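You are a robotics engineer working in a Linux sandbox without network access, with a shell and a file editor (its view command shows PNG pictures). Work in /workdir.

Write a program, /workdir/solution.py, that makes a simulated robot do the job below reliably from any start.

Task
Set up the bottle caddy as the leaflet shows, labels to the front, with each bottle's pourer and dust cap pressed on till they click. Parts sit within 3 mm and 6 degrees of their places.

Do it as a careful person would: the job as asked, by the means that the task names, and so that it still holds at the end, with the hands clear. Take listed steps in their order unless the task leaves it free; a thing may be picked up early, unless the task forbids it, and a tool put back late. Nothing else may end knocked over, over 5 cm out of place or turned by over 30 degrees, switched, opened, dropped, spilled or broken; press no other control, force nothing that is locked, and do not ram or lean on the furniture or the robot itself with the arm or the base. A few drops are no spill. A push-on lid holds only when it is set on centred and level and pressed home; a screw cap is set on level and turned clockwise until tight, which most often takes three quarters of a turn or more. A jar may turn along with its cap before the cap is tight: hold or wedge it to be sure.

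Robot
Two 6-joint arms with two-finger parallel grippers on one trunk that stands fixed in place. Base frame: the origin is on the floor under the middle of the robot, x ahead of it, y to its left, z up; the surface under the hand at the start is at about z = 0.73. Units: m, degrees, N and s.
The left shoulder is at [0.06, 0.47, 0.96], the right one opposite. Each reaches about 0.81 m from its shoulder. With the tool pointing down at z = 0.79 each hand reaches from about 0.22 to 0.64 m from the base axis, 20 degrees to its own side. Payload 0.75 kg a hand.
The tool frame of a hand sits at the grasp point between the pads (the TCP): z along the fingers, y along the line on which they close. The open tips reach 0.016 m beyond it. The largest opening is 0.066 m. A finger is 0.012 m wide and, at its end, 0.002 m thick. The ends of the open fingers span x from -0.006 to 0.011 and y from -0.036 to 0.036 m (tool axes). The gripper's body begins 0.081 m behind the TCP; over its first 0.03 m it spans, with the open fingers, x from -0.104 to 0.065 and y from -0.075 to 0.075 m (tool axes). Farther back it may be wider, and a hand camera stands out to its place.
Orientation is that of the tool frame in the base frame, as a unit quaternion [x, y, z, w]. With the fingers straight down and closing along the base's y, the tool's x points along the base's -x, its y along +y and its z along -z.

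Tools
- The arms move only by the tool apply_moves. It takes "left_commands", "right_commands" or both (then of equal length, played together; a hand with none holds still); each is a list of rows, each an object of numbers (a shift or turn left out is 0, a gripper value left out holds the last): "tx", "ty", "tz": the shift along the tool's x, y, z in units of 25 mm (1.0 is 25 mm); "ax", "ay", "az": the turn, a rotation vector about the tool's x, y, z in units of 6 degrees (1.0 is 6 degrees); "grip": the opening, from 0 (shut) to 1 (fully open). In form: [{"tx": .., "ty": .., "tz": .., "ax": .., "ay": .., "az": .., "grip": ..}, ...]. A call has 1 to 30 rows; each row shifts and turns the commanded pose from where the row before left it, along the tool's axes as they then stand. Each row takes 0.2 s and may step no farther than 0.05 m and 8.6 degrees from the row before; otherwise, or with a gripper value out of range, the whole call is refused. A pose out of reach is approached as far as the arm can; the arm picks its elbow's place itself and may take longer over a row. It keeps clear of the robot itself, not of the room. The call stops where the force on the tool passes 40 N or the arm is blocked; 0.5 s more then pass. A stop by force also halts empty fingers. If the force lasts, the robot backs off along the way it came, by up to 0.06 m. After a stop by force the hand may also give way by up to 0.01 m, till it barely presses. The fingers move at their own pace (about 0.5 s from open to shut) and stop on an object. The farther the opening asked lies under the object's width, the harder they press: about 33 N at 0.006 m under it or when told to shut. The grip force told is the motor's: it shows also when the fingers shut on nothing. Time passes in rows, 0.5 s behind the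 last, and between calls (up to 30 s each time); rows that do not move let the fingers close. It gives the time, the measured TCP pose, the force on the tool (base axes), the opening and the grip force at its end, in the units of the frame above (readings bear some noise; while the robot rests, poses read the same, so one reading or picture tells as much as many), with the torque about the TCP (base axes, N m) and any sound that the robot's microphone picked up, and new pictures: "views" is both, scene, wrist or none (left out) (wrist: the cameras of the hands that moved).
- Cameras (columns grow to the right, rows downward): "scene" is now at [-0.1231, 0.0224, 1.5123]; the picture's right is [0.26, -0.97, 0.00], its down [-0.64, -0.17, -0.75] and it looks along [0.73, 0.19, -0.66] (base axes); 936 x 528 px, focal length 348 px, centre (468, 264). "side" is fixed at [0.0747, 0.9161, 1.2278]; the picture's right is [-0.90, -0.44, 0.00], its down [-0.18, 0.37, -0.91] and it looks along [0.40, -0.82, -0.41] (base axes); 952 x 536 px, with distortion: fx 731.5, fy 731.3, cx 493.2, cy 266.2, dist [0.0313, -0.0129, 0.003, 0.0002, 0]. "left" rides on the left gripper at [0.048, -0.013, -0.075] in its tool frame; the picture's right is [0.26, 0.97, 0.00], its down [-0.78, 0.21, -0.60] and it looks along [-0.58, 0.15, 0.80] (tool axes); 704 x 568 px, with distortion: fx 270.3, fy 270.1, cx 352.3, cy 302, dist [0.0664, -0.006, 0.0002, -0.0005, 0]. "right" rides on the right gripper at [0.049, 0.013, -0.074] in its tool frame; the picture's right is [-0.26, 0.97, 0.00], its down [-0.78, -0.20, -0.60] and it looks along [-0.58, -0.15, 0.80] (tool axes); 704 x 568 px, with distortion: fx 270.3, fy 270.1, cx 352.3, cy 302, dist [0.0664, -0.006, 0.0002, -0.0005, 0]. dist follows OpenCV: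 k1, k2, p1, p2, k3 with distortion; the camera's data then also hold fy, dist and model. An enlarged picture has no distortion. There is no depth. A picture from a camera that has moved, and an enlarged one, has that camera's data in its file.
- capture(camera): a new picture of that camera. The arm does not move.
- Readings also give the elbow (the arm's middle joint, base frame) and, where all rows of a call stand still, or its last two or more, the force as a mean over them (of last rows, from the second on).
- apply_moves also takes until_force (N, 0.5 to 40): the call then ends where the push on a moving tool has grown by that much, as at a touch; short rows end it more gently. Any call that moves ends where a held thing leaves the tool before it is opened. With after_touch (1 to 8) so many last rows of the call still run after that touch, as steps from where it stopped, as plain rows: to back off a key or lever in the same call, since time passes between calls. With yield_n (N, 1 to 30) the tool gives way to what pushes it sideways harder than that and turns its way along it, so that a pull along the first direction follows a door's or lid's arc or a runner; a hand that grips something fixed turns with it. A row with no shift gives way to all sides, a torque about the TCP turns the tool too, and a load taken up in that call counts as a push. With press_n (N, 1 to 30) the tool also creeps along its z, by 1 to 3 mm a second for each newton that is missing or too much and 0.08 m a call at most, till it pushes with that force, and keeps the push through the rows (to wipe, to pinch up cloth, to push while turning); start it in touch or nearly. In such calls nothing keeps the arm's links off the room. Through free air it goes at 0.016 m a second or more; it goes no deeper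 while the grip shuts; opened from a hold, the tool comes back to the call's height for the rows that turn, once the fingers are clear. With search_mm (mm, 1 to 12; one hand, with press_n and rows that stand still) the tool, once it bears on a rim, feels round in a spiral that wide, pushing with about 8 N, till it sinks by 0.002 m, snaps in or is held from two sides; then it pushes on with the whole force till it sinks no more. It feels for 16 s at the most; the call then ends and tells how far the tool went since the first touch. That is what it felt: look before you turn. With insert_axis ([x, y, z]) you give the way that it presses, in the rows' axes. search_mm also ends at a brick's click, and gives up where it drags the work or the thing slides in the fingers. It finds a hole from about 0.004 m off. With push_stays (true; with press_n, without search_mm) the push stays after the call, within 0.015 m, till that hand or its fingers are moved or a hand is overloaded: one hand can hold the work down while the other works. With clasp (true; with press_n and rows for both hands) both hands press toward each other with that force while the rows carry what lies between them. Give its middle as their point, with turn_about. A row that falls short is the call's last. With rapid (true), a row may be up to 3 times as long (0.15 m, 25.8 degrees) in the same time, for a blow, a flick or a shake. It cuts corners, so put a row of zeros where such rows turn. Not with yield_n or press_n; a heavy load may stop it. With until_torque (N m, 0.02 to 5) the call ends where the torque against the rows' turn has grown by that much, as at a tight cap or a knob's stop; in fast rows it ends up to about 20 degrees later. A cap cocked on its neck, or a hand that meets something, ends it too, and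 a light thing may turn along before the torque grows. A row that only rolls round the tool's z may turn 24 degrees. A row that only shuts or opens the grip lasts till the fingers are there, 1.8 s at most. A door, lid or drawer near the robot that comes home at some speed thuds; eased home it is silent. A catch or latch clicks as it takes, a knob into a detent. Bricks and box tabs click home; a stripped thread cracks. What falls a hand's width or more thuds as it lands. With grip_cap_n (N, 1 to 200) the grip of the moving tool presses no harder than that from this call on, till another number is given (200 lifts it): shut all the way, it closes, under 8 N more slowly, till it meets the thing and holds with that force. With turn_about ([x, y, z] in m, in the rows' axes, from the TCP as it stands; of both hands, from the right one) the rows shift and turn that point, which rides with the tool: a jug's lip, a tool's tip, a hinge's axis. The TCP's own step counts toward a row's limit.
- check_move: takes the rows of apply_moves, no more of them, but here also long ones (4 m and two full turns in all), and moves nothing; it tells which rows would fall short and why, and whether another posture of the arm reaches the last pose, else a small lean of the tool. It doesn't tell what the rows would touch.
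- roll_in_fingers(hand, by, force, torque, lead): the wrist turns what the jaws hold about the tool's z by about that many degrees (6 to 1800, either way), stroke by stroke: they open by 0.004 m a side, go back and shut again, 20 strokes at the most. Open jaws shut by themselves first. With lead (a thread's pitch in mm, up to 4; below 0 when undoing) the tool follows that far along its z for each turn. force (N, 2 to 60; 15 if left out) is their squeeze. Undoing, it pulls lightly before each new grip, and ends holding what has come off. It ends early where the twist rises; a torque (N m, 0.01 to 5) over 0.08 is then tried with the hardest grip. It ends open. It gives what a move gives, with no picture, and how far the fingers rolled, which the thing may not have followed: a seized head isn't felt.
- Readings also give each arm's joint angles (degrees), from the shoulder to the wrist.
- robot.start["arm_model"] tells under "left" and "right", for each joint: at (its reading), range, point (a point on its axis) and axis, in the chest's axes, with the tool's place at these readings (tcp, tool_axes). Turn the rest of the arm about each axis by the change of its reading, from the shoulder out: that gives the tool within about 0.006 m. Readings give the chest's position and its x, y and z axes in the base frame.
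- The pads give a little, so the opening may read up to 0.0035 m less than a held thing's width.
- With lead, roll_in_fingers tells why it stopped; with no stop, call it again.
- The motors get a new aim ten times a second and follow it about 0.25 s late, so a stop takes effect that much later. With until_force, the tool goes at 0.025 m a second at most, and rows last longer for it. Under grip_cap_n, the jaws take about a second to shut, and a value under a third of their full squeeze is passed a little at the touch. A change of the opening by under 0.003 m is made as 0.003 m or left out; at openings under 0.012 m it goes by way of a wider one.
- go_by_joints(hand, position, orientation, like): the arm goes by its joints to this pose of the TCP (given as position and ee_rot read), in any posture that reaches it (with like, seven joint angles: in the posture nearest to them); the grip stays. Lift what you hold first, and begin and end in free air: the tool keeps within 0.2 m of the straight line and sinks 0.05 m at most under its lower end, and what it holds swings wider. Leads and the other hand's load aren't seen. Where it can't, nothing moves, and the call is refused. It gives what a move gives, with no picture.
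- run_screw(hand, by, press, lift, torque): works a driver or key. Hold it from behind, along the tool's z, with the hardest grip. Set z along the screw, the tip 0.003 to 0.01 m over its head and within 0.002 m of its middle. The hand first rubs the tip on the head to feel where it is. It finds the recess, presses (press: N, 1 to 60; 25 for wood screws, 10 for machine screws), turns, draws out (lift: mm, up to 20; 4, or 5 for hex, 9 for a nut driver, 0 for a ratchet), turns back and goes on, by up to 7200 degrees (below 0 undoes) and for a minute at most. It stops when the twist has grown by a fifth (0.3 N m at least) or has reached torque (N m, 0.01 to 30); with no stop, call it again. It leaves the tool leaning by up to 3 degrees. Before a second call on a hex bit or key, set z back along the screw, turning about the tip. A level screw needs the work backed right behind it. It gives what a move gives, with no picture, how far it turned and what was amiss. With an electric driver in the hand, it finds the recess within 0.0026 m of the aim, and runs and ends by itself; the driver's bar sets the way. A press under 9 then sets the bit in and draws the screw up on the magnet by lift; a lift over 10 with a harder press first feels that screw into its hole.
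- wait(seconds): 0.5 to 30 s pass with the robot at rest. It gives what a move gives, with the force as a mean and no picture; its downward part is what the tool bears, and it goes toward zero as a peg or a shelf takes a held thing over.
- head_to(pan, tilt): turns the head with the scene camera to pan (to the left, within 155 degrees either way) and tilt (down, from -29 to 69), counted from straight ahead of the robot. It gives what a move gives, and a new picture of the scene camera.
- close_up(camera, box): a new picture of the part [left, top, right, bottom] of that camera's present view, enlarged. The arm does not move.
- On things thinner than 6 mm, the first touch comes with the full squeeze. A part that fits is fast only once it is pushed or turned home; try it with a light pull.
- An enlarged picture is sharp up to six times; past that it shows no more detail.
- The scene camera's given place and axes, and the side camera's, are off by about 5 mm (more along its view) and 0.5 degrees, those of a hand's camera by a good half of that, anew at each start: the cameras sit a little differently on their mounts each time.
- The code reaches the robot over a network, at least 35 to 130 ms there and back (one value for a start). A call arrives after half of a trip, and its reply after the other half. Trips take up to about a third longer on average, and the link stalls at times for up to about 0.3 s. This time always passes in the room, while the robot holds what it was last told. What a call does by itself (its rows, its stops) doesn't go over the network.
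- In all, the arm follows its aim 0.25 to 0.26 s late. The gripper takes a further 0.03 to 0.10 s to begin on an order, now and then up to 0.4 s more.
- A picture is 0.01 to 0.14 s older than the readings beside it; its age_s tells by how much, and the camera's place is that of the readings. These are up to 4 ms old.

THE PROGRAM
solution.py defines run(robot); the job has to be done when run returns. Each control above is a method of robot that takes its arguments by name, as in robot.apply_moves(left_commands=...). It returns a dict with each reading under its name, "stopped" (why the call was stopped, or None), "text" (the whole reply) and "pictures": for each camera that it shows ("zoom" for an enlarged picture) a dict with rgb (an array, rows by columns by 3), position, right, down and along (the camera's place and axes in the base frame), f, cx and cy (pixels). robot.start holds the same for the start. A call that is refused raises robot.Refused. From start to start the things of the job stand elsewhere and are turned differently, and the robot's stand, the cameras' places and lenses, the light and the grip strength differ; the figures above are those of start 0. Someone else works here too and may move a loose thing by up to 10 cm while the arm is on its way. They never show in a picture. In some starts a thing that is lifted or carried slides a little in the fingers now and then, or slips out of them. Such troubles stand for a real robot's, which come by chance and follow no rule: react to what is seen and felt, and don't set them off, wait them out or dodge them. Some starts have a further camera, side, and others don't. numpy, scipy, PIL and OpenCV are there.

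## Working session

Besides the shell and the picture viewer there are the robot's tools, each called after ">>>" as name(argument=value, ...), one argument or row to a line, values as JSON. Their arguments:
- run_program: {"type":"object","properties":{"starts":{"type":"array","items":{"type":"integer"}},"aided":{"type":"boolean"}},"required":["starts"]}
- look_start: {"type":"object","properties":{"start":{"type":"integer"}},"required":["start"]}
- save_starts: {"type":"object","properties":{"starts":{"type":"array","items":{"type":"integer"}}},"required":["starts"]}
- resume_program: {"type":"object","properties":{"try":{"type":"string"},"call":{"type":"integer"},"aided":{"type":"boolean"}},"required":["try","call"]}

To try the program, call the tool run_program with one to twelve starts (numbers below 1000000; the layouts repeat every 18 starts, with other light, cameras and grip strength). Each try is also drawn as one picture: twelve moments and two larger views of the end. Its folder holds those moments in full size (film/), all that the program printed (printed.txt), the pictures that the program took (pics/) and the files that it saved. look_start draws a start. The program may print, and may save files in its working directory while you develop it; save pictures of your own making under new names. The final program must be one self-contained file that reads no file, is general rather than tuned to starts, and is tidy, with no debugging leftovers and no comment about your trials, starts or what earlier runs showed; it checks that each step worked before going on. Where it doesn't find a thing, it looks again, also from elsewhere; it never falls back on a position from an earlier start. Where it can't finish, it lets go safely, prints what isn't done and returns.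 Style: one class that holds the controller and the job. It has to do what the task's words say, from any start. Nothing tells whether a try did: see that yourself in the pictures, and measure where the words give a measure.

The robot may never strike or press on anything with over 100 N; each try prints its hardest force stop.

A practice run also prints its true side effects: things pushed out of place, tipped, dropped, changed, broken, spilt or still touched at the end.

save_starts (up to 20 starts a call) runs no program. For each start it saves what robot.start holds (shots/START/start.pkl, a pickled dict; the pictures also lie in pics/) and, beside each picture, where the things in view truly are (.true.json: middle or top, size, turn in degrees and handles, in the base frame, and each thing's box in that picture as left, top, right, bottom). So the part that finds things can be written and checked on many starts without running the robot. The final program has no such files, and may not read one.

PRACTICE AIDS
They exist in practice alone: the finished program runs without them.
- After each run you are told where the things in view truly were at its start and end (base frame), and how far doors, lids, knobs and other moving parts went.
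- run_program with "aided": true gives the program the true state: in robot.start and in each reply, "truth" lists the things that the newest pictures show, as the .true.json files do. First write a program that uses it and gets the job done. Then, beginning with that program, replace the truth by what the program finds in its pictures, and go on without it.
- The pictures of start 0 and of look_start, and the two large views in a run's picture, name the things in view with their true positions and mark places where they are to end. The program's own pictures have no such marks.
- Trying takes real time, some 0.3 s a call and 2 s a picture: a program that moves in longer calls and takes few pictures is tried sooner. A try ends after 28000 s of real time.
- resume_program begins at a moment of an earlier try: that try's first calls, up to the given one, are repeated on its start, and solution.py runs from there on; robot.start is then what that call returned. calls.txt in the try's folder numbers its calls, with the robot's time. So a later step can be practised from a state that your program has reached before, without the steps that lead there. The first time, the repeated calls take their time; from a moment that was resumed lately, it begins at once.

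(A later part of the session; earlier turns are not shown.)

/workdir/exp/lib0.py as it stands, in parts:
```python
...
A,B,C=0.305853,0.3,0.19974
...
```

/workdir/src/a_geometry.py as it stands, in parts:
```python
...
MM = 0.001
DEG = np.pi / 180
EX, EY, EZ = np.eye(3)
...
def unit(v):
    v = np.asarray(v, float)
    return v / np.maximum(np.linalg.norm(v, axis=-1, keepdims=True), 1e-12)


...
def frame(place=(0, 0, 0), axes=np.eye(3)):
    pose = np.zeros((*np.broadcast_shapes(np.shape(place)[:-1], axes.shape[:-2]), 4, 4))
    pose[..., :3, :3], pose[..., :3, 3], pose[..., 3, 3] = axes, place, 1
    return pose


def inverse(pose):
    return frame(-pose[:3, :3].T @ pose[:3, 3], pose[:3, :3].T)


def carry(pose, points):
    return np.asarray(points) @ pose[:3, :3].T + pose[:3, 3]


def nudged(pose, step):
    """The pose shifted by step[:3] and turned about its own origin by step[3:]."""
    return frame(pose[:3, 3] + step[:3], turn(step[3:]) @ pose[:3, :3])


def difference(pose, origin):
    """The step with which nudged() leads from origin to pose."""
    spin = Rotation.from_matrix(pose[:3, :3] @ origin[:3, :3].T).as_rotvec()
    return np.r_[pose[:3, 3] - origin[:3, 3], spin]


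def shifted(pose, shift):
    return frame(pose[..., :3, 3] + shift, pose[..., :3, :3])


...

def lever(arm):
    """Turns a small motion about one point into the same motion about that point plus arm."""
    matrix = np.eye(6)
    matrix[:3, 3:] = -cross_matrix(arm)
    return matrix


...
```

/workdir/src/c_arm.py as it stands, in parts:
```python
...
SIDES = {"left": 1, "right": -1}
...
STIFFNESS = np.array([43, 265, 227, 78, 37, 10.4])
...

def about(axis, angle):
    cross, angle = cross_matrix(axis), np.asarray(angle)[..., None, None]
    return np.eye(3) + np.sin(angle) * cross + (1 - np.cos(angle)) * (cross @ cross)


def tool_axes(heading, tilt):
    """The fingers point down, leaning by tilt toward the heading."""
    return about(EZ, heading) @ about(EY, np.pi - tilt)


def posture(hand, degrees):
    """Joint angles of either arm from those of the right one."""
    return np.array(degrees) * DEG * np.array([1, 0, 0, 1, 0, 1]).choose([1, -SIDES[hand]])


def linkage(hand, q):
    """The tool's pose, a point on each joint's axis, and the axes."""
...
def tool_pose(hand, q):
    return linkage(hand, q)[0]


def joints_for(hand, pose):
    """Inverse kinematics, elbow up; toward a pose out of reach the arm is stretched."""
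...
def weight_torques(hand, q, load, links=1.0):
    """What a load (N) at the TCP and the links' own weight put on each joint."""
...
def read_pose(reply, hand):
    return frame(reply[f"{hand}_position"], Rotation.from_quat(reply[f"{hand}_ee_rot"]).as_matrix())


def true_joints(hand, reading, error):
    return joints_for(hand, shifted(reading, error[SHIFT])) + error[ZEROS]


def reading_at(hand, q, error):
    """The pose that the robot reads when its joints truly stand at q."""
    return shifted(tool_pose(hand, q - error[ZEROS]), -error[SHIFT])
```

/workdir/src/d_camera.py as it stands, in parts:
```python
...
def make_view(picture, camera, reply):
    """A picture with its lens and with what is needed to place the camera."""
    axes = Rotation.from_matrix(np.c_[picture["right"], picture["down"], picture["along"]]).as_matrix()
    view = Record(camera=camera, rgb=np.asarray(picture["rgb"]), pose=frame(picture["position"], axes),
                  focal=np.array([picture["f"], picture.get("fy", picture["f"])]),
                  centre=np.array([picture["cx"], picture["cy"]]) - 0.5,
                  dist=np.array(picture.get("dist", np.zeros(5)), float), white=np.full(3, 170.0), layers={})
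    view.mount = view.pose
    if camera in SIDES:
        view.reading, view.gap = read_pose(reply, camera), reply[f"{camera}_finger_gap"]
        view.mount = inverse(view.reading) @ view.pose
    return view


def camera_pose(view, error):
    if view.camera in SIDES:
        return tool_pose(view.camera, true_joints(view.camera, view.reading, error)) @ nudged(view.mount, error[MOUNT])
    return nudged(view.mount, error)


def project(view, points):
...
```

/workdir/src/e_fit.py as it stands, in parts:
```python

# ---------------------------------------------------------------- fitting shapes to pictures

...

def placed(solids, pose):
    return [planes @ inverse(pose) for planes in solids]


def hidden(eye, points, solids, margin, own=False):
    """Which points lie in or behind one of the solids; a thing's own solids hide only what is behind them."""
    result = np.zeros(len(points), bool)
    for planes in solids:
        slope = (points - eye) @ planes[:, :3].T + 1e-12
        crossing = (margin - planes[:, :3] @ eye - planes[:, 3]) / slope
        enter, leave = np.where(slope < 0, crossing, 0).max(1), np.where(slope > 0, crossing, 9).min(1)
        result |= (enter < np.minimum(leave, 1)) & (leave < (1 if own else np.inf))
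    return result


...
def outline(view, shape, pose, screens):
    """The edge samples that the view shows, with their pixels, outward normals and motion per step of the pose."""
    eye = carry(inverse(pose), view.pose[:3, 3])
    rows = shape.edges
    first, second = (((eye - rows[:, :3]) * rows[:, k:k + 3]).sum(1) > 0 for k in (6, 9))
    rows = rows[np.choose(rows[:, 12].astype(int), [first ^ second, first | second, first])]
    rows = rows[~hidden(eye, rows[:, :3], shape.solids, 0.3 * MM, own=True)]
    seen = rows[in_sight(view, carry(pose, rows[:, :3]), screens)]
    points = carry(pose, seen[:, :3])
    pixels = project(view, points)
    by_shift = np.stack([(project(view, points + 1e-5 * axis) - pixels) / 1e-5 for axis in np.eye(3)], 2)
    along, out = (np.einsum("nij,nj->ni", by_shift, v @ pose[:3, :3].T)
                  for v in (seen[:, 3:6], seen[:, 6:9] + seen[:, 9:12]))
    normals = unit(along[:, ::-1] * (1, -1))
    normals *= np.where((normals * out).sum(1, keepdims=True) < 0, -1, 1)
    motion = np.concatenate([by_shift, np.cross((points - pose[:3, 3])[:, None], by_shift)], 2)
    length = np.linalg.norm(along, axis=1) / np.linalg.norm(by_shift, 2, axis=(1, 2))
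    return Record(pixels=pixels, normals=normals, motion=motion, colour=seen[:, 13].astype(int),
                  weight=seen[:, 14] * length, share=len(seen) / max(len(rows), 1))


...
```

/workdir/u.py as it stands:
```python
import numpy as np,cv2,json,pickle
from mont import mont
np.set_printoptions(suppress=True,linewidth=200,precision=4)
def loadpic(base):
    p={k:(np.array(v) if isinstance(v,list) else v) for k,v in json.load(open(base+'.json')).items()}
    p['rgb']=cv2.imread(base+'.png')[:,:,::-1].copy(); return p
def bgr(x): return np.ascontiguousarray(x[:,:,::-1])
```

View /workdir/v/a.png

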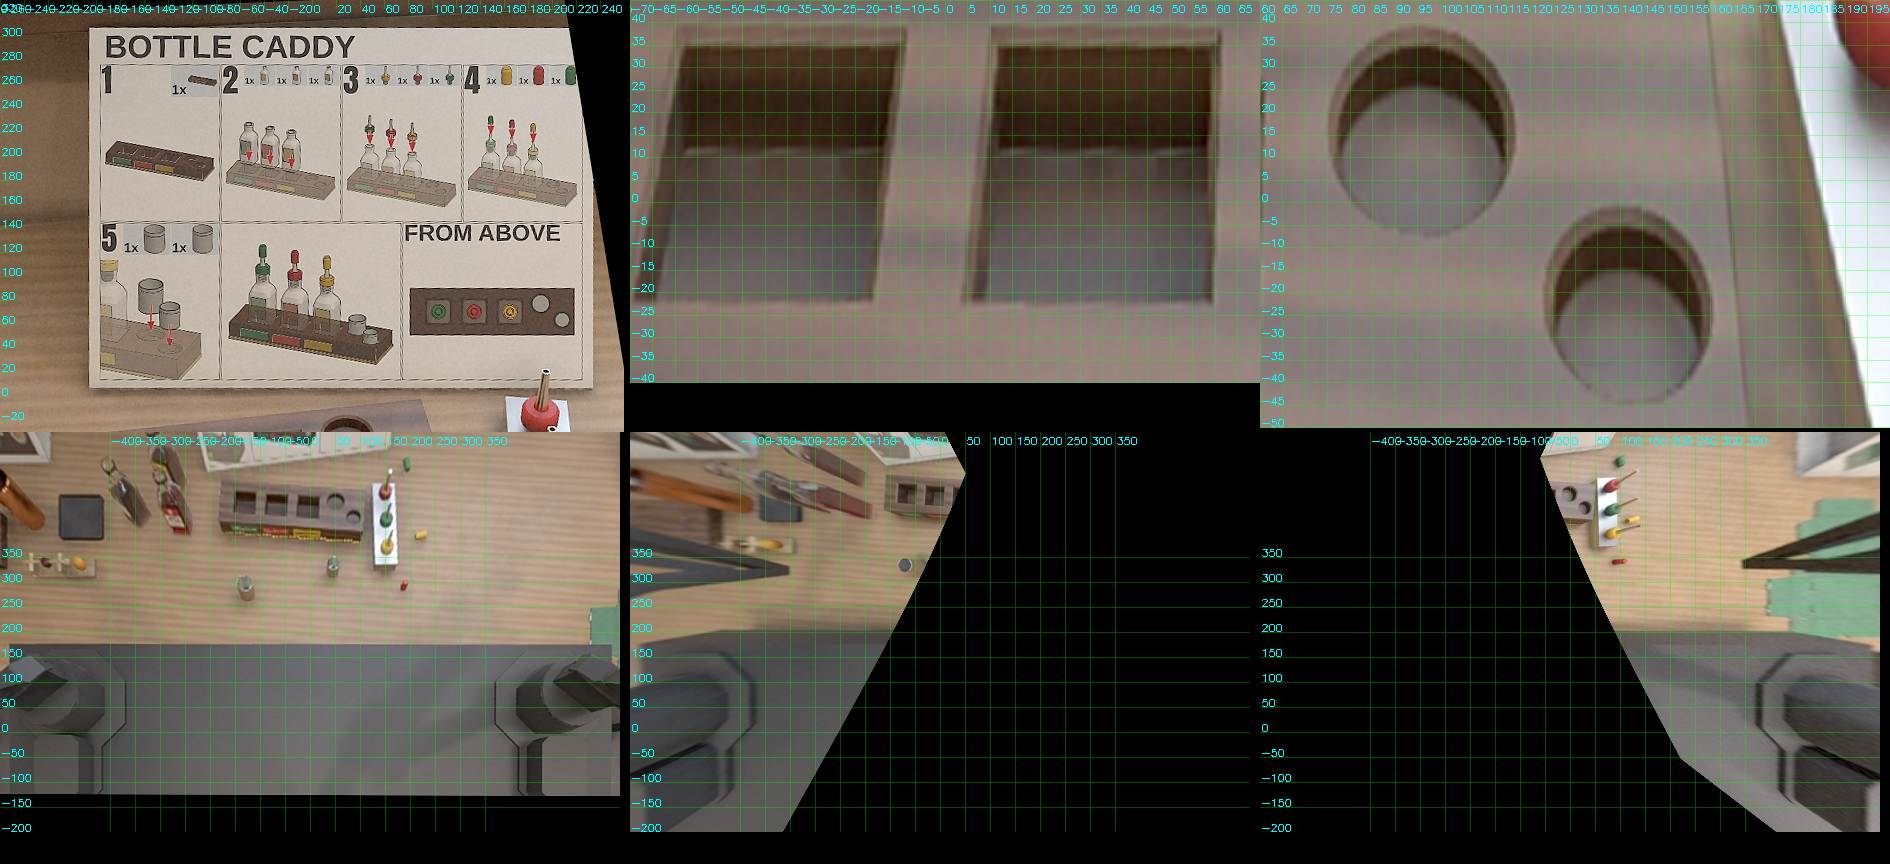

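```bash
cd /workdir; cat > src/b_shapes.py <<'E'


# ---------------------------------------------------------------- shapes (given in mm, standing on z = 0, front at -y)
# An edge sample is a row: point, direction, the normals of the two faces that meet there, when it shows,
# the colour on its inner side, and its weight. A mark is a row: point, colour, and 1 or -1 for has it or hasn't.

ANY, GREEN, RED, YELLOW, WINE, DARK, GREY, WHITE = range(8)
ON_OUTLINE, AS_CREASE, FROM_FRONT = range(3)


def edge_rows(points, along, first, second, shows=AS_CREASE, colour=ANY, weight=1.0):
    count = len(points)
    vectors = [np.broadcast_to(unit(v), (count, 3)) for v in (along, first, second)]
    return np.hstack([np.asarray(points) * MM, *vectors, np.tile([shows, colour, weight], (count, 1))])


def line(start, end, first, second, pitch, **kind):
    start, end = np.array(start, float), np.array(end, float)
    count = max(1, round(np.linalg.norm(end - start) / pitch))
    return edge_rows(start + np.outer((np.arange(count) + 0.5) / count, end - start), end - start, first, second, **kind)


def spokes(count, phase=0.0):
    angle = (np.arange(count) + phase) * 2 * np.pi / count
    return np.c_[np.cos(angle), np.sin(angle), np.zeros(count)]


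def circle(centre, radius, first, second, pitch, **kind):
    """A level circle; its faces' normals are given as (outward, upward)."""
    out = spokes(max(12, round(2 * np.pi * radius / pitch)))
    return edge_rows(centre + radius * out, np.cross(EZ, out), *(out * a + EZ * b for a, b in (first, second)), **kind)


def rectangle(centre, half, first, second, pitch, **kind):
    """A level rectangle; its faces' normals are given as (outward, upward)."""
    rows = []
    for out in spokes(4):
        middle, reach = centre + out * np.r_[half, 0], np.cross(EZ, out) * np.r_[half, 0]
        rows.append(line(middle - reach, middle + reach, *(out * a + EZ * b for a, b in (first, second)), pitch, **kind))
    return np.vstack(rows)


def flank(low, high, pitch, core=(0, 0), **kind):
    """The outline of a cone from low to high, each (radius, z), or of a block's core rounded by that radius."""
    rows = []
    for out, *faces in zip(spokes(32, 0.5), spokes(32), spokes(32, 1)):
        ends = [np.sign(out) * np.r_[core, 0] + radius * out + z * EZ for radius, z in (low, high)]
        normals = [face * (high[1] - low[1]) + EZ * (low[0] - high[0]) for face in faces]
        rows.append(line(*ends, *normals, pitch, shows=ON_OUTLINE, **kind))
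    return np.vstack(rows)


def border(corners, pitch, **kind):
    """The border of a flat sheet whose corners run anticlockwise when seen from its front."""
    corners = np.array(corners, float)
    front = np.cross(corners[1] - corners[0], corners[2] - corners[1])
    return np.vstack([line(start, end, front, np.cross(end - start, front), pitch, shows=FROM_FRONT, **kind)
                      for start, end in zip(corners, np.roll(corners, -1, axis=0))])


def grid(xs, ys, zs):
    return np.array(list(itertools.product(xs, ys, zs)), float)


def rings(*profile, count=12):
    return np.vstack([radius * spokes(count) + z * EZ for radius, z in profile])


def marks(points, colour, sign=1):
    return np.c_[np.asarray(points) * MM, np.tile([colour, sign], (len(points), 1))]


def solid(*points):
    """The convex hull of the points: its corners and its planes (normal, offset; negative inside)."""
    hull = ConvexHull(np.vstack(points) * MM)
    return Record(corners=hull.points[hull.vertices],
                  planes=hull.equations[np.unique(hull.equations.round(5), axis=0, return_index=True)[1]])


def placed(solids, pose):
    return [Record(corners=carry(pose, part.corners), planes=part.planes @ inverse(pose)) for part in solids]


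def make_shape(edges, tells, solids, **traits):
    corners = np.vstack([part.corners for part in solids])
    return Record(edges=np.vstack(edges), marks=np.vstack(tells), solids=solids, corners=corners,
                  middle=(corners.min(0) + corners.max(0)) / 2, **traits)


def grasp(height, reach, width):
    """The pads take a part at this height on its axis, where it is this wide, and the tips reach this far past it."""
    return Record(point=height * MM * EZ, pads=np.array([2, 0, 16 - reach]) * MM, width=width * MM)


SQUARE_POCKETS = {GREEN: (-104, 0, 12), RED: (-34, 0, 12), YELLOW: (36, 0, 12)}
ROUND_POCKETS = {"large": ((96, 16, 26), 17.5, 40), "small": ((138, -16, 26), 14.5, 31)}


def caddy_shape():
    edges = [rectangle(36 * EZ, (160, 45), (1, 0), (0, 1), 6), flank((0, 6), (0, 34), 6, core=(160, 45))]
    for x, y, _ in SQUARE_POCKETS.values():
        edges += [rectangle((x, y, 34), (24, 24), (-1, 0), (-1, 1), 6),
                  rectangle((x, y, 36), (26, 26), (0, 1), (-1, 1), 6, shows=ON_OUTLINE)]
    for (x, y, _), radius, _ in ROUND_POCKETS.values():
        edges += [circle((x, y, 34), radius + 0.8, (-1, 0), (-1, 1), 6),
                  circle((x, y, 36), radius + 2.8, (0, 1), (-1, 1), 6, shows=ON_OUTLINE)]
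    along = np.linspace(-148, 148, 10)
    tells = [marks(grid(along, (-34, 34), [30]), DARK), marks(grid(along[::2], (-75, 75), [18]), DARK, -1),
             marks(grid((-185, 185), (-30, -15, 0, 15, 30), [18]), DARK, -1)]
    return make_shape(edges, tells, [solid(grid((-160, 160), (-45, 45), (0, 36)))], kind="caddy", turns=1)


def leaflet_shape():
    lean = about(EX, -30 * DEG).T
    sheet = np.array([(-210, 0, 6), (210, 0, 6), (210, 0, 303), (-210, 0, 303)]) @ lean
    across, up = np.linspace(-195, 195, 8), np.linspace(20, 285, 6)
    tells = [marks(grid(across, [0], up[[0, -1]]) @ lean, WHITE), marks(grid(across[[0, -1]], [0], up) @ lean, WHITE),
             marks(grid(across, [0], (-12, 322)) @ lean, WHITE, -1), marks(grid((-228, 228), [0], up) @ lean, WHITE, -1)]
    return make_shape([border(sheet, 10)], tells, [solid(sheet, grid((-210, 210), (0, 193), [0]))],
                      kind="leaflet", turns=1)


def holder_shape():
    along = np.linspace(-82, 82, 8)
    tells = [marks(grid((-19, 19), along, [24]), WHITE), marks(grid((-36, 36), along[1::2], [24]), WHITE, -1),
             marks(grid((-18, -6, 6, 18), (-102, 102), [24]), WHITE, -1)]
    return make_shape([rectangle(24 * EZ, (25, 90), (1, 0), (0, 1), 4)], tells,
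                      [solid(grid((-25, 25), (-90, 90), (0, 24)))], kind="holder", turns=2)


def label_marks(low, high):
    return grid((-12, -8, 8, 12), [-23], np.linspace(low, high, 3)) * MM


def bottle_shape(colour=None):
    """Without a colour: a bottle whose label hasn't been seen."""
    edges = [flank((5, 14), (5, 82), 4, core=(18, 18), weight=0.7), flank((12, 108), (12, 120), 2.5),
             circle(127 * EZ, 13.4, (1, 0), (1, 1), 1.5, shows=ON_OUTLINE), flank((13.4, 121), (13.4, 127), 1.5),
             circle(128 * EZ, 12.4, (1, 1), (0, 1), 1.5, shows=ON_OUTLINE),
             circle(128 * EZ, 10.2, (0, 1), (-1, 1), 2.5, weight=0.5)]
    if colour:
        for low, high, tint in ((64, 80.5, colour), (37.5, 64, ANY)):
            edges.append(border([(-16, -23, low), (16, -23, low), (16, -23, high), (-16, -23, high)], 4, colour=tint))
    body = np.vstack([grid((-23, 23), (-20, 20), (0, 84)), grid((-20, 20), (-23, 23), (0, 84))])
    tells = [marks(rings((13, 40), (13, 62), count=8), WINE), marks(rings((52, 75), count=8), WINE, -1)]
    return make_shape(edges, tells, [solid(body, rings((13, 105), count=8)), solid(rings((13.4, 100), (13.4, 128)))],
                      kind="bottle", turns=1 if colour else 4, grasp=grasp(122, 12, 26.8), entry=24 * MM)


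def pourer_shape(colour):
    collar = dict(shows=ON_OUTLINE, colour=colour)
    edges = [flank((14.5, 19), (14.5, 33.5), 1.5, colour=colour), circle(19 * EZ, 14.5, (1, 0), (0, -1), 1.5, **collar),
             circle(33.5 * EZ, 14.5, (1, 0), (1, 1), 1.5, **collar), circle(36 * EZ, 12, (1, 1), (0, 1), 1.5, **collar),
             flank((4, 42), (3, 62), 2.5), flank((3, 62), (3, 72), 2.5), circle(72 * EZ, 2.3, (0, 1), (-1, 0), 0.8)]
    tells = [marks(rings((9, 28), count=12), colour), marks(rings((27, 28), count=8), colour, -1)]
    solids = [solid(rings((8, 0), (9, 19))), solid(rings((14.5, 19), (14.5, 33.5), (12, 36))),
              solid(rings((4.5, 36), (3, 72), count=8))]
    return make_shape(edges, tells, solids, kind="pourer", turns=0, grasp=grasp(27, 7, 29), entry=19 * MM)


def cap_shape(colour):
    rim = dict(shows=ON_OUTLINE, colour=colour)
    edges = [flank((7.5, 0), (7.5, 20), 1, colour=colour), flank((7.5, 20), (5.5, 24), 1, colour=colour),
             circle(0 * EZ, 7.5, (1, 0), (0, -1), 1, **rim), circle(20 * EZ, 7.5, (1, 0), (2, 1), 1, **rim),
             circle(24 * EZ, 5.5, (2, 1), (0, 1), 1, **rim)]
    tells = [marks(rings((3, 7), (3, 17), count=6), colour), marks(rings((21, 12), count=12), colour, -1)]
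    return make_shape(edges, tells, [solid(rings((7.5, 0), (7.5, 20), (5.5, 24)))],
                      kind="cap", turns=0, grasp=grasp(13, 6, 15), entry=19 * MM)


def measure_shape(radius, height):
    edges = [circle(height * EZ, radius - 0.5, (1, 0), (0, 1), 1.5), flank((radius, 2), (radius, height), 3, weight=0.5)]
    tells = [marks(rings((radius - 4, height), (5, height), count=8), GREY),
             marks(rings((radius + 6, height), count=12), GREY, -1)]
    return make_shape(edges, tells, [solid(rings((radius, 0), (radius, height)))],
                      kind="measure", turns=0, grasp=grasp(height - 9, 8, 2 * radius), entry=10 * MM)


# The hand in tool axes, as stacks of rectangles (z, x from, x to, y from, y to); a finger's y counts from its pad.
FINGER = [(16, -3, 8, 0, 2), (-20, -18, 15, 0, 21), (-30, -23, 18, 1, 25), (-43, -28, 26, 2, 29), (-75, -23, 21, 2, 29)]
HAND_BODY = [[(-73, -24, 18, -76, 76), (-99, -36, 28, -76, 76)], [(-99, -44, 16, -22, 22), (-135, -44, 20, -22, 22)],
             [(-94, -106, -95, -25, 25), (-116, -116, -44, -25, 25), (-138, -90, -44, -25, 25)]]
HAND_CAMERA = [(-64, 44, 58, -28, 28), (-80, 36, 68, -30, 30), (-93, 16, 62, -26, 26)]


def sections(stack):
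    return [grid((x0, x1), (y0, y1), [z]) for z, x0, x1, y0, y1 in stack]


def finger_stack(side, gap):
    return (np.array(FINGER, float) + np.array([0, 0, 0, 1, 1]) * gap / MM / 2) * (1, 1, 1, side, side)


def hand_solids(gap):
    stacks = [finger_stack(-1, gap), finger_stack(1, gap), *HAND_BODY]
    return [solid(*pair) for stack in stacks for pair in itertools.pairwise(sections(stack))]


def skin(stack, pitch):
    """Points all over the surface of a stack."""
    points = []
    for upper, lower in itertools.pairwise(np.array(stack, float)):
        for z, x0, x1, y0, y1 in np.linspace(upper, lower, 2 + int((upper[0] - lower[0]) / pitch)):
            layer = grid(*(np.linspace(a, b, 2 + int(abs(b - a) / pitch)) for a, b in ((x0, x1), (y0, y1))), [z])
            points.append(layer[np.isin(layer[:, 0], (x0, x1)) | np.isin(layer[:, 1], (y0, y1)) | (z == stack[0][0])])
    return np.unique(np.vstack(points), axis=0) * MM


def hand_balls(gap):
    """Small balls (centre, radius) that cover the hand, with more allowance the farther they are from the tips."""
    points = np.vstack([skin(finger_stack(side, gap), 11) for side in (-1, 1)]
                       + [skin(stack, 22) for stack in (*HAND_BODY, HAND_CAMERA)])
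    return np.c_[points, 0.05 * (16 * MM - points[:, 2])]
E
python3 - <<'E'
s=open('/workdir/src/c_arm.py').read()
a=s.index('def about('); b=s.index('def tool_axes')
ab=s[a:b]; s=s[:a]+s[b:]
s=s.replace("np.array(degrees) * DEG * np.array([1, 0, 0, 1, 0, 1]).choose([1, -SIDES[hand]])","np.array(degrees) * DEG * np.where([1, 0, 0, 1, 0, 1], -SIDES[hand], 1)")
open('/workdir/src/c_arm.py','w').write(s)
g=open('/workdir/src/a_geometry.py').read()
g=g.replace('def lever(',ab+'def lever(')
g=g.replace("return np.asarray(points) @ pose[:3, :3].T + pose[:3, 3]",'''points = np.asarray(points)
    return points @ np.swapaxes(pose[..., :3, :3], -1, -2) + (pose[..., None, :3, 3] if points.ndim > 1 else pose[..., :3, 3])''')
open('/workdir/src/a_geometry.py','w').write(g)
s=open('/workdir/src/e_fit.py').read()
s=s.replace('''def placed(solids, pose):
    return [planes @ inverse(pose) for planes in solids]


''','').replace("    for planes in solids:\n","    for planes in (part.planes for part in solids):\n")
s=s.replace("for v in (seen[:, 3:6], seen[:, 6:9] + seen[:, 9:12]))","for v in (seen[:, 3:6], seen[:, 6:9] * (seen[:, 12:13] != FROM_FRONT) + seen[:, 9:12]))")
open('/workdir/src/e_fit.py','w').write(s)
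E
cat > src/h_job1.py <<'E'


# ---------------------------------------------------------------- the job

PARK = (-36, -29, 124, 0, 86, 0)
CALIBRATION_POSTURES = [(14, 28, 87, 68, 82, -20), (19, 5, 122, 80, 34, -3), (51, 48, 39, 28, 85, 66),
                        (51, 41, 72, -76, 55, 80), (64, 18, 102, -60, 31, 95), (64, 0, 117, -86, 29, 10),
                        (67, 54, 42, -66, 104, 10), (42, 39, 65, -46, 89, -7), (60, 54, 39, -57, 82, -116),
                        (47, 40, 68, -61, 63, -140), (32, 17, 78, -2, 33, -116), (48, -12, 134, -44, 30, -53)]
SURVEY_ZONES = [grid((0.27, 0.72), sides, (0.73, 0.8)) for sides in ((0.08, 0.56), (-0.24, 0.3), (-0.48, 0.0))]
# A joint rests off its aim by a sag, and trails it by a friction; each is a constant plus a share of its torque.
SAG = np.array([[0, 0.2, -0.45, 0, 0.03, 0], [0, 0.165, 0.22, 0.75, 0.45, 0]]) * DEG
FRICTION = np.array([[0.14, 0.38, 0.05, 0.15, 0.2, 0.15], [0, 0.09, 0.08, 0.1, 0.05, 0]]) * DEG


class CaddyJob:
    """Drives the robot and keeps track of where the things are."""

    def __init__(self, robot):
        self.robot = robot
        self.reply = robot.start
        self.errors = {"left": np.zeros(15), "right": np.zeros(15), "scene": np.zeros(6)}
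        self.cameras = {name: make_view(robot.start["pictures"][name], name, robot.start) for name in self.errors}
        self.arms = {hand: Record(command=read_pose(robot.start, hand), target=self.joints(hand), trend=np.zeros(6),
                                  trim=np.zeros(6), load=0.0, parked=False) for hand in SIDES}
        self.things = {}

    # ------------------------------------------------------------ moving

    def joints(self, hand):
        return true_joints(hand, read_pose(self.reply, hand), self.errors[hand])

    def tool(self, hand):
        return tool_pose(hand, self.joints(hand))

    def gap(self, hand):
        return self.reply[f"{hand}_finger_gap"]

    def rows_to(self, hand, pose):
        arm = self.arms[hand]
        start, step = arm.command, difference(pose, arm.command)
        count = 1 + int(max(np.linalg.norm(step[:3]) / 0.048, np.linalg.norm(step[3:]) / (8.4 * DEG)))
        rows = []
        for share in np.arange(1, count + 1) / count:
            pose = nudged(start, share * step)
            row = difference(inverse(arm.command) @ pose, np.eye(4)) / np.repeat([25 * MM, 6 * DEG], 3)
            rows.append(dict(zip(("tx", "ty", "tz", "ax", "ay", "az"), map(float, row))))
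            arm.command = pose
        return rows

    def follow(self, hand, path, push=0.0, rest=1):
        """Takes the joints along a path, aiming off so that they get there in spite of sag and friction.

        push (N, one value or one a step) is what the tool is to press down with. False if the robot stopped short."""
        arm, rows = self.arms[hand], []
        arm.parked = False
        for q, force in zip(path, np.broadcast_to(push, len(path))):
            arm.trend, arm.target = np.clip(arm.trend + (q - arm.target) / (0.15 * DEG), -1, 1), q
            own, extra = weight_torques(hand, q, 0), weight_torques(hand, q, arm.load - force, links=0)
            sag = SAG[0] + SAG[1] * own + extra / STIFFNESS
            aim = q - sag + arm.trend * (FRICTION[0] + FRICTION[1] * abs(own + extra)) + arm.trim
            rows += self.rows_to(hand, reading_at(hand, aim, self.errors[hand]))
        rows += [{}] * rest
        for first in range(0, len(rows), 30):
            self.reply = self.robot.apply_moves(**{f"{hand}_commands": rows[first:first + 30]})
            if self.reply["stopped"]:
                arm.command, arm.target, arm.trim = read_pose(self.reply, hand), self.joints(hand), np.zeros(6)
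                return False
        return True

    def grip(self, hand, gap, **options):
        row = {"grip": float(np.clip(gap / 0.066, 0, 1))}
        self.reply = self.robot.apply_moves(**{f"{hand}_commands": [row, row]}, **options)

    def swing(self, hand, q):
        """Lets the robot find its own way to a posture high over the table."""
        arm, pose = self.arms[hand], reading_at(hand, q, self.errors[hand])
        like = np.insert(posture(hand, q / DEG) / DEG, 2, 0)
        self.reply = self.robot.go_by_joints(hand=hand, position=pose[:3, 3].tolist(), like=like.tolist(),
                                             orientation=Rotation.from_matrix(pose[:3, :3]).as_quat().tolist())
        arm.trend, arm.trim = np.sign(q - arm.target), np.zeros(6)
        arm.command, arm.target, arm.parked = pose, self.joints(hand), False

    # ------------------------------------------------------------ seeing

    def aimed(self, view):
        """Puts the view's camera where it truly was, and notes what of the robot may stand in its way."""
        view.pose, view.white = camera_pose(view, self.errors[view.camera]), self.cameras[view.camera].white
        view.screens = []
        for hand in SIDES:
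            pose, points, _ = linkage(hand, true_joints(hand, view.readings[hand], self.errors[hand]))
            view.screens += placed(hand_solids(view.gaps[hand]), pose)
            if hand != view.camera:
                knots = [*points[1:4], pose[:3, 3] - 0.14 * pose[:3, 2]]
                view.screens += [solid(*(knot / MM + grid(*[(-32, 32)] * 3) for knot in pair))
                                 for pair in itertools.pairwise(knots)]
        return view

    def look(self, camera, points=None):
        """A new picture, enlarged around the points if there are any."""
        if points is not None:
            lens = self.cameras[camera]
            lens.readings = {hand: read_pose(self.reply, hand) for hand in SIDES}
            lens.pose, size = camera_pose(lens, self.errors[camera]), np.array(lens.rgb.shape[1::-1])
            shares = np.clip(project(lens, points) / size, 0, 1)
            half = max(np.ptp(shares, axis=0).max() / 2, 1 / 12)
            if half < 0.42:
                middle = np.clip((shares.min(0) + shares.max(0)) / 2, half, 1 - half)
                box = np.r_[(middle - half) * size, (middle + half) * size].astype(int).tolist()
                picture = self.robot.close_up(camera=camera, box=box)["pictures"]["zoom"]
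                return self.aimed(make_view(picture, camera, self.reply))
        return self.aimed(make_view(self.robot.capture(camera=camera)["pictures"][camera], camera, self.reply))
E
python3 - <<'E'
s=open('/workdir/src/d_camera.py').read()
a=s.index("    view = Record("); b=s.index("def camera_pose")
s=s[:a]+'''    pose, readings = frame(picture["position"], axes), {hand: read_pose(reply, hand) for hand in SIDES}
    return Record(camera=camera, rgb=np.asarray(picture["rgb"]), white=np.full(3, 170.0), layers={},
                  focal=np.array([picture["f"], picture.get("fy", picture["f"])]),
                  centre=np.array([picture["cx"], picture["cy"]]) - 0.5,
                  dist=np.array(picture.get("dist", np.zeros(5)), float),
                  pose=pose, mount=inverse(readings[camera]) @ pose if camera in SIDES else pose,
                  readings=readings, gaps={hand: reply[f"{hand}_finger_gap"] for hand in SIDES})


'''+s[b:]
s=s.replace('''        return tool_pose(view.camera, true_joints(view.camera, view.reading, error)) @''','''        q = true_joints(view.camera, view.readings[view.camera], error)
        return tool_pose(view.camera, q) @''')
open('/workdir/src/d_camera.py','w').write(s)
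E
python3 - <<'E'
import sys; sys.path[:0]=['/workdir']
from S import *
print(len(hand_balls(.04)))
# lookout candidates: print camera place and direction
d=pickle.load(open('shots/0/start.pkl','rb')); M=make_view(d['pictures']['right'],'right',d).mount
for p,az,t,roll in[((.58,-.2,.98),25,25,150),((.6,-.42,.98),5,25,-150),((.55,-.05,1.0),42,25,-150),((.42,-.15,.96),42,0,0),((.42,-.45,.96),5,0,60),((.66,-.36,.98),10,30,160),((.5,-.05,.98),45,10,-90)]:
    T=frame(p,tool_axes(az*DEG,t*DEG)@about(EZ,roll*DEG)); c=T@M; B=carry(T,hand_balls(.066)[:,:3]); print(np.round(joints_for('right',T)/DEG),np.round(c[:3,3],2),np.round(c[:3,2],2),np.round(B[B[:,0].argmax()],2))
for s in range(18):
    for f in glob.glob(f'shots/{s}/pics/*.true.json'):
        l=[t for t in json.load(open(f))['things'] if t['name']=='leaflet']
        if l: print(s,l[0]['centre'],l[0]['yaw']); break
E
```

```text
466
[ 28.  30.  65.  -1.  60. 153.] [ 0.59 -0.18  1.07] [-0.1  -0.22 -0.97] [ 0.62 -0.22  1.04]
[   5.   21.   80.   -0.   54. -150.] [ 0.6  -0.46  1.06] [-0.08  0.41 -0.91] [ 0.63 -0.43  1.08]
[  40.   52.   22.    1.   81. -152.] [ 0.57 -0.08  1.08] [-0.32  0.28 -0.91] [ 0.59 -0.09  1.09]
[42. 26. 72.  0. 82. -0.] [ 0.37 -0.17  1.03] [ 0.53  0.27 -0.8 ] [ 0.52 -0.09  1.08]
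[  3.   3. 105.   0.  71.  58.] [ 0.4  -0.4   1.03] [ 0.21 -0.56 -0.8 ] [ 0.51 -0.53  1.08]
[ 10.  33.  63.  -0.  55. 161.] [ 0.67 -0.36  1.07] [-0.1  -0.07 -0.99] [ 0.69 -0.39  0.98]
[ 44.  58.  11.   0. 101. -91.] [ 0.51 -0.1   1.05] [-0.2   0.61 -0.76] [ 0.56 -0.03  1.09]
6 [0.73, -0.042, 0.863] -84.0
8 [0.757, -0.144, 0.863] -96.0
11 [0.812, 0.131, 0.863] -88.0
13 [0.762, -0.01, 0.863] -92.0
```

```bash
cd /workdir; cat > src/g_plan.py <<'E'


# ---------------------------------------------------------------- clearance, routes and grasps

TABLE = 0.73
FIXTURES = [solid(grid((0, 1200), (-1200, 1200), (600, 726))), solid(grid((-200, 178), (-620, 620), (700, 835)))]
AMPLE = 25 * MM


def clearance(hand, path, balls, obstacles):
    """For each set of joint angles, how far the forearm and the balls (tool axes) stay from the obstacles."""
    poses, points, _ = linkage(hand, np.asarray(path))
    elbow, wrist = points[:, 2], points[:, 3]
    arm = np.concatenate([np.linspace(elbow, wrist, 8, axis=1), carry(poses, [-0.155 * EZ])], axis=1)
    centres = np.concatenate([carry(poses, balls[:, :3]), arm], axis=1)
    radii = np.r_[balls[:, 3], np.full(9, 48 * MM)]
    result = np.full(len(poses), AMPLE)
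    x, y, z = np.moveaxis(centres, 2, 0).copy()
    for obstacle in obstacles:
        low, high = obstacle.corners.min(0)[:, None] - AMPLE - radii, obstacle.corners.max(0)[:, None] + AMPLE + radii
        step, ball = np.nonzero((z < high[2]) & (x > low[0]) & (x < high[0]) & (y > low[1]) & (y < high[1]))
        depth = obstacle.planes[:, :3] @ centres[step, ball].T + obstacle.planes[:, 3:]
        np.minimum.at(result, step, depth.max(0) - radii[ball])
    return result


def raised(hand, q, height, back):
    """The posture with the tool turned the same way, at least at this height, and nearer to the shoulder."""
    pose = tool_pose(hand, q)
    wrist = pose[:3, 3] - WRIST_TO_TCP * pose[:3, 2] - SHOULDER[hand]
    up, out = wrist[2] + max(0, height - pose[2, 3]), np.hypot(*wrist[:2])
    pull = out - np.clip(out - back, 0.22, np.sqrt(max(0.594 ** 2 - up ** 2, 0.05)))
    return np.clip(joints_for(hand, shifted(pose, np.r_[-pull * unit(wrist[:2]), up - wrist[2]])),
                   JOINT_LOW - 3 * DEG, JOINT_HIGH + 3 * DEG)


def levelled(hand, path, upward):
    """The path with the wrist bent so that the given direction (tool axes) keeps pointing up, and the lean left."""
    path = path.copy()
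    for _ in range(8):
        poses, _, axes = linkage(hand, path)
        up = poses[:, :3, :3] @ upward
        slope = np.cross(axes[:, 3:], up[:, None])
        step = np.linalg.solve(slope @ slope.transpose(0, 2, 1) + 0.03 * np.eye(3), slope @ (EZ - up)[..., None])
        path[1:-1, 3:] += np.clip(step[1:-1, :, 0], -0.3, 0.3)
        path[1:-1] = np.clip(path[1:-1], JOINT_LOW - 6 * DEG, JOINT_HIGH + 4 * DEG)
    return path, np.arccos(min(up[:, 2].min(), 1))


def find_route(hand, start, goal, balls, obstacles, upward=None):
    """The lowest path of joint angles that keeps well clear, else the one that keeps clearest; None if none does."""
    ends = np.array([start, goal])
    at_ends, places = clearance(hand, ends, balls, obstacles), tool_pose(hand, ends)[:, :2, 3]
    best, least_lack = None, 12 * MM
    for back, height in itertools.product((0, 0.06, 0.14, -0.08), (0, 0.82, 0.86, 0.9, 0.94, 0.98, 1.02, 1.06, 1.11)):
        corners = [start, *(raised(hand, q, height, pull) for q, pull in ((start, 0), (start, back), (goal, back), (goal, 0))), goal]
        path = np.vstack([np.linspace(a, b, 2 + int(abs((b - a) * (4, 4, 3, 1, 1.5, 1)).max() / (4 * DEG)))
                          for a, b in itertools.pairwise(corners)])
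        if upward is not None:
            path, lean = levelled(hand, path, upward)
            if lean > 22 * DEG:
                continue
        away = np.linalg.norm(tool_pose(hand, path)[:, None, :2, 3] - places, axis=2)
        wanted = np.minimum((at_ends - 1 * MM + 0.2 * away).min(1), 18 * MM)
        room = clearance(hand, path, balls, obstacles)
        lack = (wanted - room).max()
        if lack < least_lack and room.min() > min(0, at_ends.min() - 1 * MM):
            best, least_lack = path, lack
        if least_lack <= 0:
            break
    return best


def paced(hand, path, stride):
    """The path cut into steps of at most this length, which begin and end gently."""
    poses = tool_pose(hand, path)
    effort = np.maximum(np.linalg.norm(np.diff(poses[:, :3, 3], axis=0), axis=1), 0.22 * abs(np.diff(path, axis=0)).max(1))
    covered = np.r_[0, np.cumsum(effort + 1e-9)]
    count = int(covered[-1] / stride) + 4
    speed = np.minimum(np.minimum(np.arange(1, count + 1), np.arange(count, 0, -1)), 3)
    return np.transpose([np.interp(np.cumsum(speed) / speed.sum() * covered[-1], covered, angles) for angles in path.T])
E
cat > build.sh <<'E'
#!/bin/bash
# usage: build.sh [extra files]  -> solution.py
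cat src/*.py "$@" > solution.py; python3 -m py_compile solution.py && wc -l solution.py
E
chmod +x build.sh
cat > exp/e5.py <<'E'

import pickle
LOOKOUTS=[(28,28,66,0,60,153),(38,45,33,0,78,150),(42,26,72,0,82,0),(5,21,80,0,54,-150),(3,30,62,0,70,90)]
UNKNOWN=[solid(grid((200,800),(-900,900),(730,865))),solid(grid((620,900),(-1200,1200),[730]),grid((740,900),(-1200,1200),[1000]))]
def pack(v):
    d=dict(vars(v)); d['layers']={}; d['screens']=[]; d['rgb']=cv2.imencode('.png',v.rgb)[1]; return d
def run(robot):
    j=CaddyJob(robot); V=[]; log=[]
    for h in SIDES: j.swing(h,posture(h,PARK))
    j.reply=robot.head_to(pan=0,tilt=50); T={t['name']:t for t in j.reply['truth']}
    j.cameras['scene']=make_view(j.reply['pictures']['scene'],'scene',j.reply)
    V+=[j.look('scene',z) for z in SURVEY_ZONES]
    for h in SIDES:
        for p in CALIBRATION_POSTURES+LOOKOUTS+[PARK]:
            q=posture(h,p); path=find_route(h,j.arms[h].target,q,hand_balls(.066),FIXTURES+UNKNOWN)
            if not j.follow(h,paced(h,path,.035),rest=2): print('STOP',j.reply['stopped'])
            log.append((h,q,j.arms[h].trend,j.arms[h].command,j.joints(h)))
            if p!=PARK:
                r=robot.capture(camera=h); T.update({t['name']:t for t in r['truth']}); V.append(make_view(r['pictures'][h],h,j.reply))
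    pickle.dump(dict(V=[pack(v) for v in V],T=T,log=log),open('data.pkl','wb'))
E
./build.sh exp/e5.py; python3 - <<'E'
exec(open('/workdir/solution.py').read())
import time;t=time.time()
h='left';q0=posture(h,PARK)
for p in CALIBRATION_POSTURES+LOOKOUTS+[PARK]:
    q=posture(h,p); path=find_route(h,q0,q,hand_balls(.066),FIXTURES+UNKNOWN); print(len(paced(h,path,.035)),round(clearance(h,path,hand_balls(.066),FIXTURES+UNKNOWN).min()/MM),end='; '); q0=q
print(time.time()-t)
E
```

```text
844 solution.py
18 25; 9 25; 13 25; 16 25; 9 25; 13 25; 12 25; 10 25; 15 25; 7 25; 10 25; 11 25; 26 25; 7 25; 20 25; 20 25; 30 25; 17 25; 0.13082218170166016
```

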